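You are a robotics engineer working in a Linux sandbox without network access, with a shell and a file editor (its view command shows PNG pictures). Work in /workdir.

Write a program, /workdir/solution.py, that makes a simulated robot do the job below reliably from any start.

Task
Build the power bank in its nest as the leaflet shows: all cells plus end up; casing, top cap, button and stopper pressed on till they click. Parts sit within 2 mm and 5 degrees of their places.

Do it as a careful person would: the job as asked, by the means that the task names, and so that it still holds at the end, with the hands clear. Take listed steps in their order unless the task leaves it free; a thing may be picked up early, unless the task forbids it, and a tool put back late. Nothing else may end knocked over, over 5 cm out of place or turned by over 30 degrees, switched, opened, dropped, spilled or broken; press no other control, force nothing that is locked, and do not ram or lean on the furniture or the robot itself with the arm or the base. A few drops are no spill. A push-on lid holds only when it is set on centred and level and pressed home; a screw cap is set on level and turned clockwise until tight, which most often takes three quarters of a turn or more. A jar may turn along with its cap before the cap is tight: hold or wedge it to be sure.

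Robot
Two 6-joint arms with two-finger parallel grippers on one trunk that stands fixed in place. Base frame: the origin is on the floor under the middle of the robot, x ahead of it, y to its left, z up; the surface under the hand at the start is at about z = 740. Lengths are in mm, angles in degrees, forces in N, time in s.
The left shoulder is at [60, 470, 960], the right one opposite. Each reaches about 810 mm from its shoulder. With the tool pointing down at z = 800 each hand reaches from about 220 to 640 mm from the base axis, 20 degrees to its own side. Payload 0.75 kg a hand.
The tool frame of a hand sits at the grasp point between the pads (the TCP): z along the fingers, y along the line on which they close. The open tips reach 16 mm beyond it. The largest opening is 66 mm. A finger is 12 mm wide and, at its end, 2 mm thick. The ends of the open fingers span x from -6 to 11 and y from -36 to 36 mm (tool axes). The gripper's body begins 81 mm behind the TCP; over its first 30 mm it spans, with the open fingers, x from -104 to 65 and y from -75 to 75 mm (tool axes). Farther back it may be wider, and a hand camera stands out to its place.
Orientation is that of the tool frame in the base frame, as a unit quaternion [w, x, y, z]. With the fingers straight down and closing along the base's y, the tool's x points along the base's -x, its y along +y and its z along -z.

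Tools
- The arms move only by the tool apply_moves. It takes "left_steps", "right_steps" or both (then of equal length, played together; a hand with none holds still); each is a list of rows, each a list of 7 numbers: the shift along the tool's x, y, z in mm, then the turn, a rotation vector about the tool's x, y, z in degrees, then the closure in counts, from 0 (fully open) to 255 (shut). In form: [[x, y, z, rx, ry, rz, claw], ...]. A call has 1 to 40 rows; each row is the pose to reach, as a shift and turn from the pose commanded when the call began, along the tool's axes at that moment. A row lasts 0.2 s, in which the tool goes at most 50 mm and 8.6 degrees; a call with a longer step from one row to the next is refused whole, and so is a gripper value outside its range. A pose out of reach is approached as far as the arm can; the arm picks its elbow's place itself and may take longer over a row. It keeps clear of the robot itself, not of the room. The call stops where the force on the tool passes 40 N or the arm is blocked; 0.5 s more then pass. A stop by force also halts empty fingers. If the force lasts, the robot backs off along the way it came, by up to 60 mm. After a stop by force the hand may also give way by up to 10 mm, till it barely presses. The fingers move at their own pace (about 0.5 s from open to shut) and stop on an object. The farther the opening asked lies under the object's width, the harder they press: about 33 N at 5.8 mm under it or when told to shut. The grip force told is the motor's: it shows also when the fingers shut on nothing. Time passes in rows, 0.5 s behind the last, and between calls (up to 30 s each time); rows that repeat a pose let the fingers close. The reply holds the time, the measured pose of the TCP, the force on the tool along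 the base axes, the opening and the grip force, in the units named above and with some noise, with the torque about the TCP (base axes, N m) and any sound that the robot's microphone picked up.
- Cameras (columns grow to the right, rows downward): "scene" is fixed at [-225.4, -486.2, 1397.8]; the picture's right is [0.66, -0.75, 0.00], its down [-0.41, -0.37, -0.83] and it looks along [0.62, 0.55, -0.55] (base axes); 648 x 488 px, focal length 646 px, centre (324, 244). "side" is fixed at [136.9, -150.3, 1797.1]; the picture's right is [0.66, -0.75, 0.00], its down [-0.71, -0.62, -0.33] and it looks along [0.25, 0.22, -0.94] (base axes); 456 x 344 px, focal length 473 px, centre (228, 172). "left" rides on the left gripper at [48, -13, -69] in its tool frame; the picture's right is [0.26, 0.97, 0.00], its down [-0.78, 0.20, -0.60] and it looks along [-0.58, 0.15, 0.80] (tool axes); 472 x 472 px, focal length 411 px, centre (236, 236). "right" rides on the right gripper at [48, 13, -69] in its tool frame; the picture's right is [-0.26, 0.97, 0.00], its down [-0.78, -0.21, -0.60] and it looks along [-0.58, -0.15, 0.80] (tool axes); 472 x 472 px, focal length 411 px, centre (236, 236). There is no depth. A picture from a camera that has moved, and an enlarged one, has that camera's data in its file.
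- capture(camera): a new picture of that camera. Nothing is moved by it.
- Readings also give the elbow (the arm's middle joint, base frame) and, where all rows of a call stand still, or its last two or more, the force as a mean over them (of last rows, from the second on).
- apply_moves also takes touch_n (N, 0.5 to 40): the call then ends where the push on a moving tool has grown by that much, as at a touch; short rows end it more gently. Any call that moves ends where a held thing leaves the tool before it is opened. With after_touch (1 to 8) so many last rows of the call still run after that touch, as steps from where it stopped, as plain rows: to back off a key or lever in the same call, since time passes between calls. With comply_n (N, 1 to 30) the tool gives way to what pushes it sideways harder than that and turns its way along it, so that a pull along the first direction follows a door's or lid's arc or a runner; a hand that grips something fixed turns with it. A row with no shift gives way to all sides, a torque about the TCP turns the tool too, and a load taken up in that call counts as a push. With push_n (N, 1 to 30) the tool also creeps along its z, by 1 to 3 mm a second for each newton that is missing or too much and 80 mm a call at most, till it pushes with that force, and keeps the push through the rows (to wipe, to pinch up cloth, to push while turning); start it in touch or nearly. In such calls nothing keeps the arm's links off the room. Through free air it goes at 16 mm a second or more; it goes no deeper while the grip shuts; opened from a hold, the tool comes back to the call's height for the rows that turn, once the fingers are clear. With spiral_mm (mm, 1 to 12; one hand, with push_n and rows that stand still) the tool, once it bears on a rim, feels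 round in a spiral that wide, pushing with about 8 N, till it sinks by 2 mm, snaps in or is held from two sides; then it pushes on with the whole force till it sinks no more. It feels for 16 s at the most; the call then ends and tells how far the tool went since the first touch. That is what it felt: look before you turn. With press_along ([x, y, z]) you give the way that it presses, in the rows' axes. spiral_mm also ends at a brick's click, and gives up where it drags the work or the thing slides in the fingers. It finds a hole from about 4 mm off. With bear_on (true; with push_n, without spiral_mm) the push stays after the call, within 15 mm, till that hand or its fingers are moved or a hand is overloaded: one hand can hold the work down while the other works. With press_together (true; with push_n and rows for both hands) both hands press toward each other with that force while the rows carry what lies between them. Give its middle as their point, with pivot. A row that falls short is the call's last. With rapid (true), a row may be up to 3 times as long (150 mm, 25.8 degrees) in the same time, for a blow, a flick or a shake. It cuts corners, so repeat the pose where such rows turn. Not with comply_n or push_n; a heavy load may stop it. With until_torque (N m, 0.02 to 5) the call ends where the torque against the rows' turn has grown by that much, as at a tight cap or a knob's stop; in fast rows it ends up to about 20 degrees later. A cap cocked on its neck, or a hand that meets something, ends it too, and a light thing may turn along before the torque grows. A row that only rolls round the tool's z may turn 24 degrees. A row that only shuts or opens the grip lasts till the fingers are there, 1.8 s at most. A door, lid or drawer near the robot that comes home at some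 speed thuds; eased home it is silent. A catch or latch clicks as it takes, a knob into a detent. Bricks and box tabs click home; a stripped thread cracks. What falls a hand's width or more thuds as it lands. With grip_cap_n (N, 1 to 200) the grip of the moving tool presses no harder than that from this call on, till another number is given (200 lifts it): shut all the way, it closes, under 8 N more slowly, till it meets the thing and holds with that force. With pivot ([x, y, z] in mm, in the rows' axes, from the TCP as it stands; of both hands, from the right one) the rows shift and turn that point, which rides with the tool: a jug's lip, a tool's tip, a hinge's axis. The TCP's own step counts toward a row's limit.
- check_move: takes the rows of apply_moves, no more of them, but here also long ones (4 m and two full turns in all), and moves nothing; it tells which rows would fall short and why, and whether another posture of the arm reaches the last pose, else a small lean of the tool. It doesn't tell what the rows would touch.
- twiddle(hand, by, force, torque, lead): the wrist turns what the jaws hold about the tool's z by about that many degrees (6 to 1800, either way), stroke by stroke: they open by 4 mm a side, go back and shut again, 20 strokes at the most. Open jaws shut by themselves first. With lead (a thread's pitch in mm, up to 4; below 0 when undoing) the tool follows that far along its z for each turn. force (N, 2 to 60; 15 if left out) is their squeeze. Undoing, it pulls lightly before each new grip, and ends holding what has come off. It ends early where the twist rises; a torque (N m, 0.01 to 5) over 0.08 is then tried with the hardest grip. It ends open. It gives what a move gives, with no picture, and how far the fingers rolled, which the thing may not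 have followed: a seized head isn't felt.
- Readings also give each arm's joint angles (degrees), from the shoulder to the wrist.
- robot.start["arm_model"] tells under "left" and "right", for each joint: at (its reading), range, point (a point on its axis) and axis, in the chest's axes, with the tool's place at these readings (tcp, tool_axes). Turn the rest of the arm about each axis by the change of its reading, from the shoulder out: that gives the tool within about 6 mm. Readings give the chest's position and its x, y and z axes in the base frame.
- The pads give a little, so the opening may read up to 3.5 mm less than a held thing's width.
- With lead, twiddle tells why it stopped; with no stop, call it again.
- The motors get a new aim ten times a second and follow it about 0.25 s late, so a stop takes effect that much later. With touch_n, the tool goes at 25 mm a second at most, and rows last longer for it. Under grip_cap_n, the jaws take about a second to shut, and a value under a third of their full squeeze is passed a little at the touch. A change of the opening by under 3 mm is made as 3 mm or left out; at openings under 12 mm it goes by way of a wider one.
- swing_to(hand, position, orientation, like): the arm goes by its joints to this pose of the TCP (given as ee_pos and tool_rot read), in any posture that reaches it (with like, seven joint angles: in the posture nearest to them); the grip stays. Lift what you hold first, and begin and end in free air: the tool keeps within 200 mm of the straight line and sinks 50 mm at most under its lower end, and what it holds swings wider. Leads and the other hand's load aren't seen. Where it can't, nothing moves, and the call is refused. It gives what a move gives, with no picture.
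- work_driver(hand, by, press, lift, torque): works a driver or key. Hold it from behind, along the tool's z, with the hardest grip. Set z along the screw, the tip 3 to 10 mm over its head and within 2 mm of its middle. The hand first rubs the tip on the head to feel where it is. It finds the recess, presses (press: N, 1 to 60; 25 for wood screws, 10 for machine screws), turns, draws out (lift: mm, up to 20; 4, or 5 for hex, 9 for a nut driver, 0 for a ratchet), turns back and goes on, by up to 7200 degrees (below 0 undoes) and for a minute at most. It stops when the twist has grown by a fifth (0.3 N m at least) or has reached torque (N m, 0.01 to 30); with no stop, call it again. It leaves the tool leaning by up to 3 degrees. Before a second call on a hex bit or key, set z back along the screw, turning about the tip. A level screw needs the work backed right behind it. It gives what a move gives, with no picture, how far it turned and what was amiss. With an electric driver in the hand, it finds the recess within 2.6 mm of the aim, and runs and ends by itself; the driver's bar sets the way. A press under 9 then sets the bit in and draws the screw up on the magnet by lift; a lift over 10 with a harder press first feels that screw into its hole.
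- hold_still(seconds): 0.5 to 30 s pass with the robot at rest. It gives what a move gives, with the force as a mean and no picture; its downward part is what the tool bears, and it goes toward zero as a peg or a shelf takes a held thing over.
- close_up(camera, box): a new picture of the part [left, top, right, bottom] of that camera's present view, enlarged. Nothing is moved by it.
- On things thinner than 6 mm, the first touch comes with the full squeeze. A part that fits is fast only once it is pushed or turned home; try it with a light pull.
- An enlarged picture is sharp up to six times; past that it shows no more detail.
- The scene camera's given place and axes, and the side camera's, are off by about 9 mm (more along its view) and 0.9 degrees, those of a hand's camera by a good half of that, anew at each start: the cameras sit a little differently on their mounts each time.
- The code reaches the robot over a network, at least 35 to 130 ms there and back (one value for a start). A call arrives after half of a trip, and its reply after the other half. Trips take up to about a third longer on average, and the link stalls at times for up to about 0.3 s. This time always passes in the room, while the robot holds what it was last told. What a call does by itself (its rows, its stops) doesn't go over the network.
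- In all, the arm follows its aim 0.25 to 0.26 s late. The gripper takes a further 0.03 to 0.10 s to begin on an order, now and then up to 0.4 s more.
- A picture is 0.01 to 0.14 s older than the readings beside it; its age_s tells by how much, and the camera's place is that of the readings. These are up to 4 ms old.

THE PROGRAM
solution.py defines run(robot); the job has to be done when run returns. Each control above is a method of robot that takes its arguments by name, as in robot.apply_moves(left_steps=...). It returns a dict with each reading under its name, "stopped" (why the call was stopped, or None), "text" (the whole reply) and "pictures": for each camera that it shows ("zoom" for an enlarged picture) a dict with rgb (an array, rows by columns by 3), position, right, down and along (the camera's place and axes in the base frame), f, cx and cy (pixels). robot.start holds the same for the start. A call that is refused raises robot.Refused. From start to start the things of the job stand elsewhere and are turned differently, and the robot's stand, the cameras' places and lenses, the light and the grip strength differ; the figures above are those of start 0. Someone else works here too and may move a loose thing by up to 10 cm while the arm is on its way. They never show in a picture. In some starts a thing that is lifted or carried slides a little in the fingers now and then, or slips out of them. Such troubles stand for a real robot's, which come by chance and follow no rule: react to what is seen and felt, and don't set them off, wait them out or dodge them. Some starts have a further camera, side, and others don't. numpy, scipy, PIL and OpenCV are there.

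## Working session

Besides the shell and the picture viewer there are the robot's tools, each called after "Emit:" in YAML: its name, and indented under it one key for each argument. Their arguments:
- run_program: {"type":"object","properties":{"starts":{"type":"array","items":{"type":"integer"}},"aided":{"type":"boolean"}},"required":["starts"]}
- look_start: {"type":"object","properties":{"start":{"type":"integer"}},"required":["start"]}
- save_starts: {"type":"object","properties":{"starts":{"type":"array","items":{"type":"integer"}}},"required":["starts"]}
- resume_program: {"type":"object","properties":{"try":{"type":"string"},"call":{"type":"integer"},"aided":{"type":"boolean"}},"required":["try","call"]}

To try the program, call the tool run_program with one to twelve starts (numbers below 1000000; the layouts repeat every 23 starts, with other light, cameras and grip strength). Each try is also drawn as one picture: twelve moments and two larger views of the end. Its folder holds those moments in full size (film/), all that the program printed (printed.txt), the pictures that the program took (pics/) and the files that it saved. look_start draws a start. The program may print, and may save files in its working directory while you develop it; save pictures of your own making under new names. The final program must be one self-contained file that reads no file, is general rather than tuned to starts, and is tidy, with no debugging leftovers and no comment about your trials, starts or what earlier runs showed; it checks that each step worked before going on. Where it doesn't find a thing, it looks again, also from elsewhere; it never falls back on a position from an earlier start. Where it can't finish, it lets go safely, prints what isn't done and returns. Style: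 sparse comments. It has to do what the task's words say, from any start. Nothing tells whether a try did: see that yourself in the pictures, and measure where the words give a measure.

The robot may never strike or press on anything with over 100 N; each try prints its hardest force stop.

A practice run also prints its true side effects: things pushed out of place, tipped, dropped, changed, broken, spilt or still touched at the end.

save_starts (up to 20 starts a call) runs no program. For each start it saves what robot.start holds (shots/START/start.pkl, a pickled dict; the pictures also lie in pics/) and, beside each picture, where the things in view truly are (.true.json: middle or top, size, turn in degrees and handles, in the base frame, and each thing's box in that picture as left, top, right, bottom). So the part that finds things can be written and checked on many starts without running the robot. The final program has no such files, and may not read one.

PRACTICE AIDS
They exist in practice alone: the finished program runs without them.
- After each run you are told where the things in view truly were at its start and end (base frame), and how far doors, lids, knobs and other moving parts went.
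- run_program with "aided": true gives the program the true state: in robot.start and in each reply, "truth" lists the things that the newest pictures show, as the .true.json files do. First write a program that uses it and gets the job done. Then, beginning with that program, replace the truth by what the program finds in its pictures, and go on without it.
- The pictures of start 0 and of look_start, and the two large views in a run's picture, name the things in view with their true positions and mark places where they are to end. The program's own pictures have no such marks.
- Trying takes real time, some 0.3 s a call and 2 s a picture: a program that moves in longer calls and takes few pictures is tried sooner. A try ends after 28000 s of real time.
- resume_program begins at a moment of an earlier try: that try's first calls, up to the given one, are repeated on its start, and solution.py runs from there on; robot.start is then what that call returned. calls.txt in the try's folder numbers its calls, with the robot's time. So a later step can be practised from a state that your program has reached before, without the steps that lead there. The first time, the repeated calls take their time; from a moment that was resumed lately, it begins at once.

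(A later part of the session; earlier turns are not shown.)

View /workdir/tmp/p42.png

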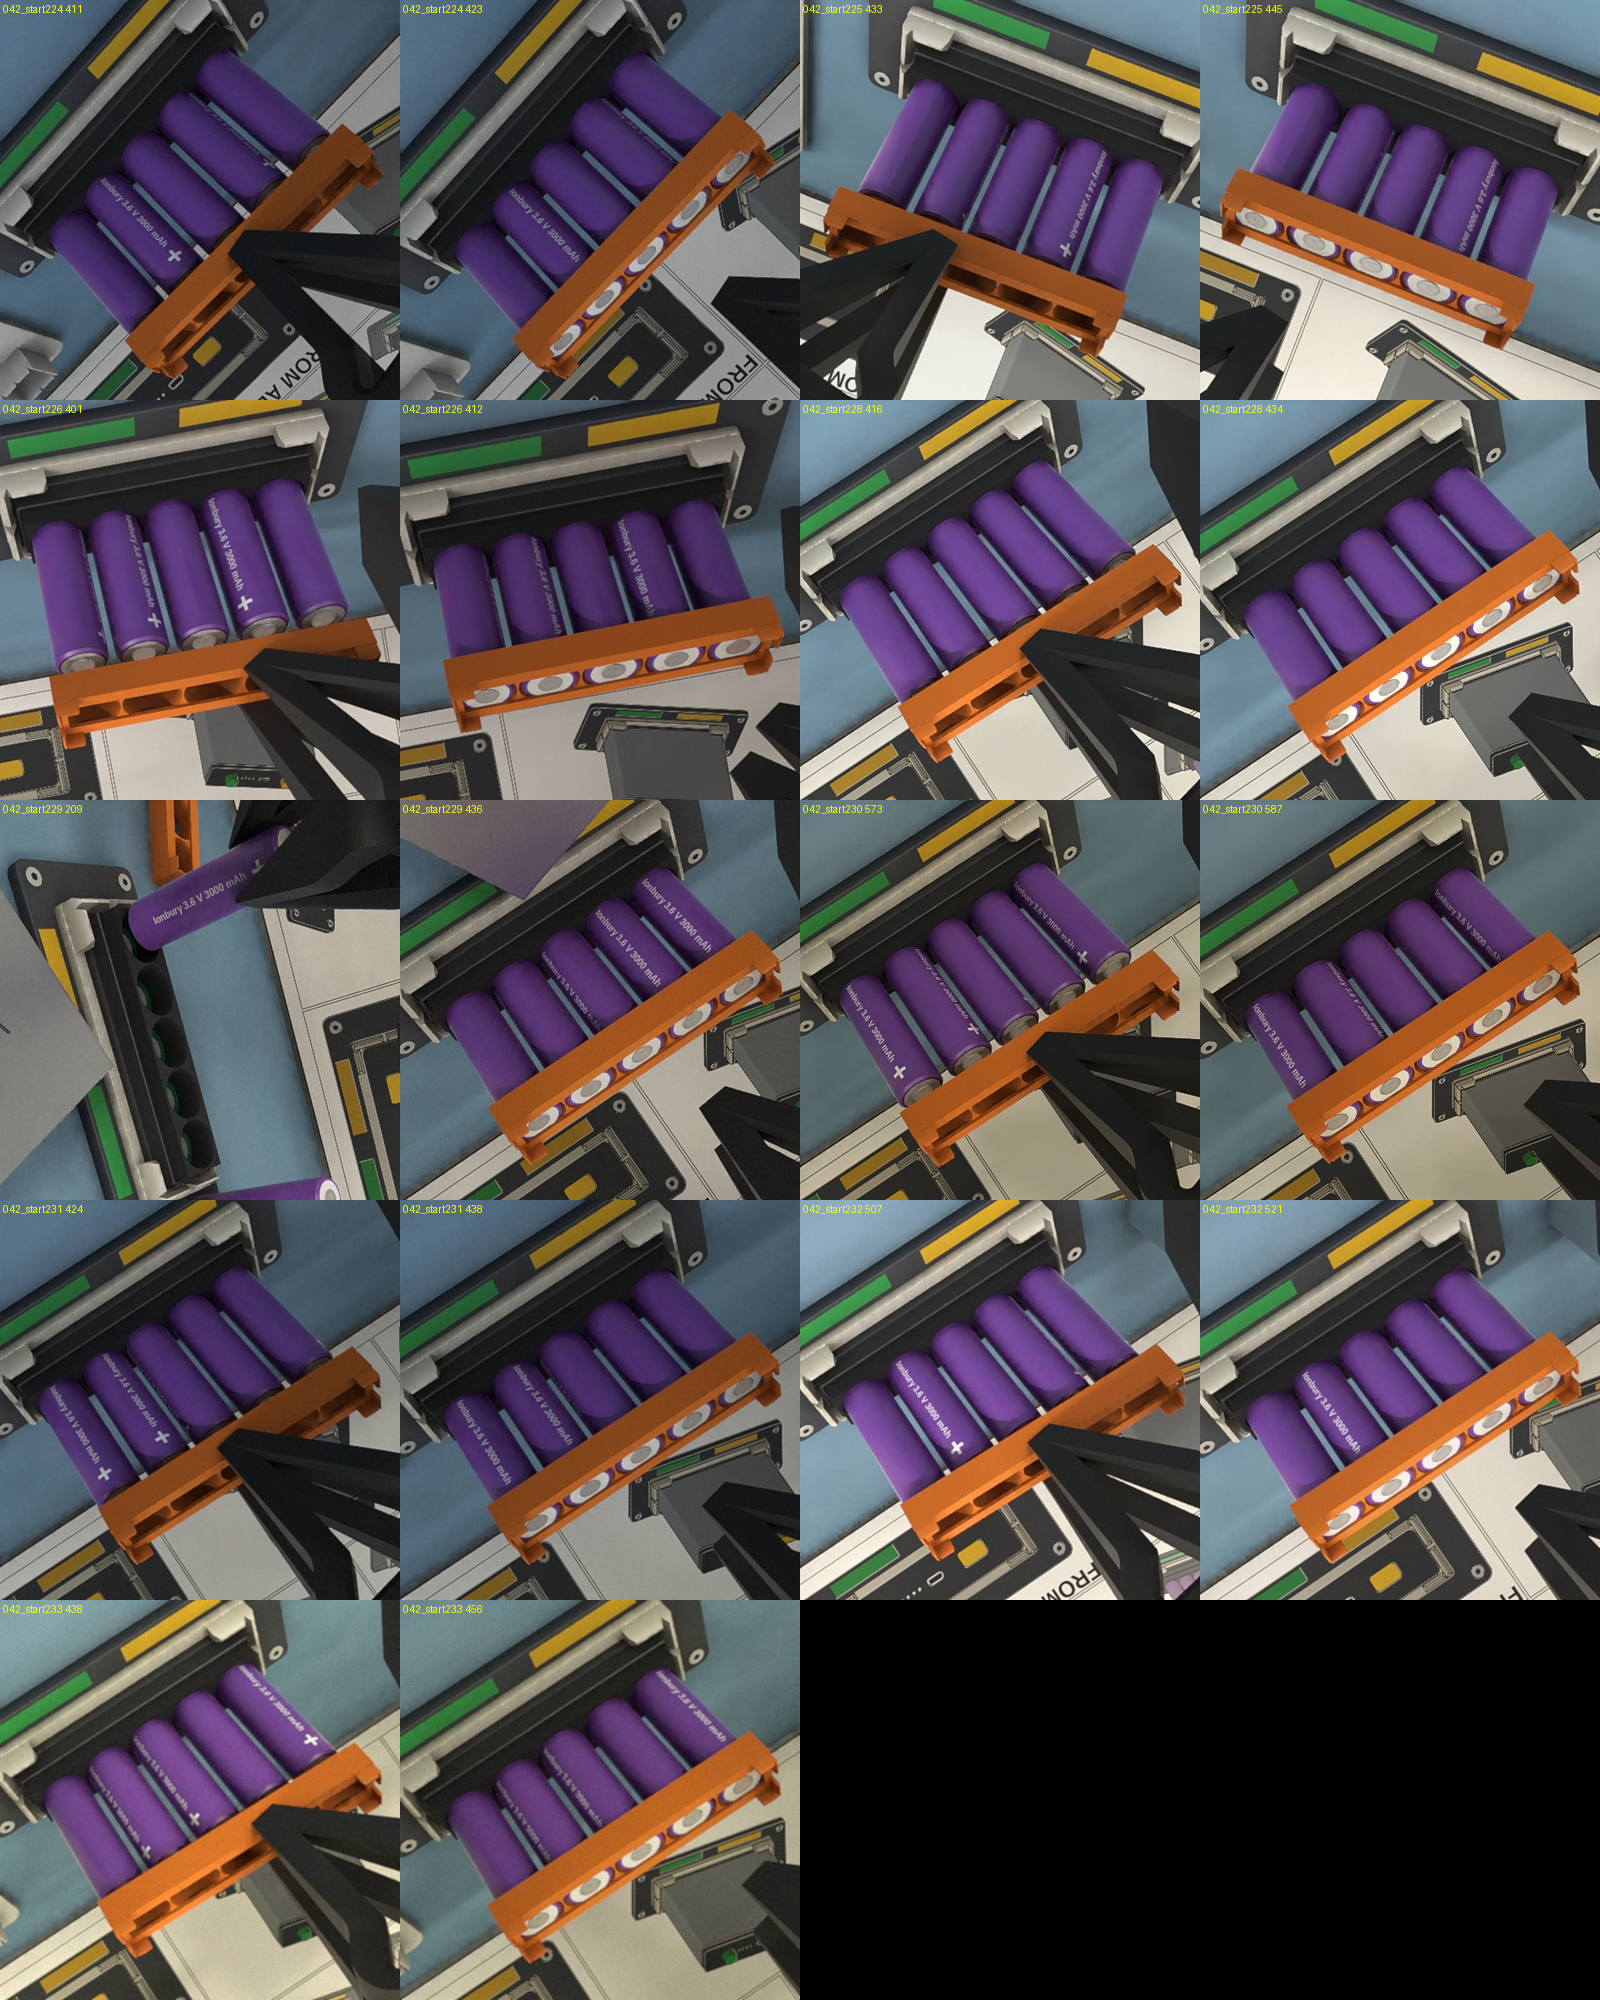

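View /workdir/runs/042_start227/film.png

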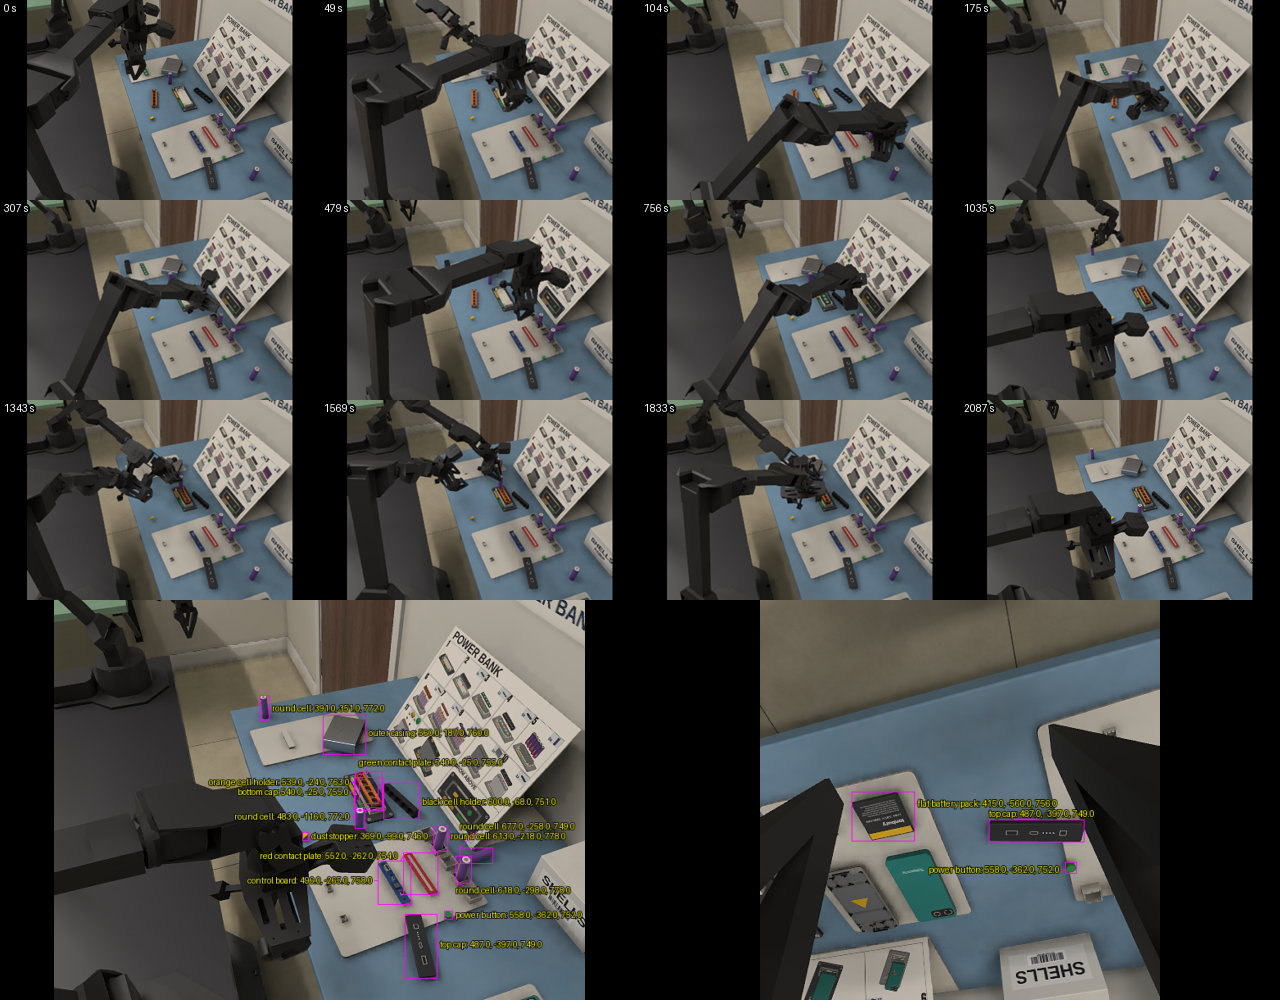

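```bash
cd /workdir; for s in 224 225 226 227 228 229 230 231 232 233; do echo "== $s"; cat runs/042_start$s/printed.txt | cut -c1-200 | uniq -c | head -20; done; grep -n -i -E "thud|slip|left the|leaves" runs/042_start2*/calls.txt | cut -c1-220 | head -20; grep -n "open(\|np.load\|imread\|pickle\|truth" solution.py | head
```

```text
== 224
      1 Setback at 696 s: the casing is not where it was
== 225
== 226
== 227
      1 Setback at 474 s: the black holder is not where it was
      1 Setback at 718 s: the black holder is not where it was
      1 Setback at 757 s: the black holder is not where it was
      1 Setback at 933 s: the cell does not go in
      1 Setback at 999 s: the cell does not go in
      1 Setback at 1108 s: the cell does not go in
      1 Setback at 1180 s: the cell does not go in
      1 Setback at 1299 s: the cell does not go in
      1 Setback at 1364 s: the cell does not go in
      1 Setback at 1480 s: the cell does not go in
      1 Setback at 1571 s: the cell does not go in
      1 Setback at 1685 s: the cell does not go in
      1 Setback at 1756 s: the cell does not go in
      1 Setback at 1867 s: the cell does not go in
      1 Setback at 1949 s: the cell does not go in
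      1 Setback at 2073 s: the cell does not go in
      5 Not done: the cell is not built in
      1 Not done: the orange holder is not built in
      1 Not done: the red plate is not built in
      1 Not done: the board is not built in
== 228
== 229
== 230
      1 Setback at 220 s: the arm was stopped: stopped in row 17 (left hand): the held thing left the tool; the commanded pose is now the measured one
      1 Setback at 608 s: the arm was stopped: stopped in row 9 (right hand): the held thing left the tool; the commanded pose is now the measured one
      1 Setback at 652 s: the cell is not where it was
== 231
== 232
      1 Setback at 164 s: the casing is not where it was
== 233
620:    """One arm: its readings, its aim, and the errors that lie between the readings and the truth."""
```

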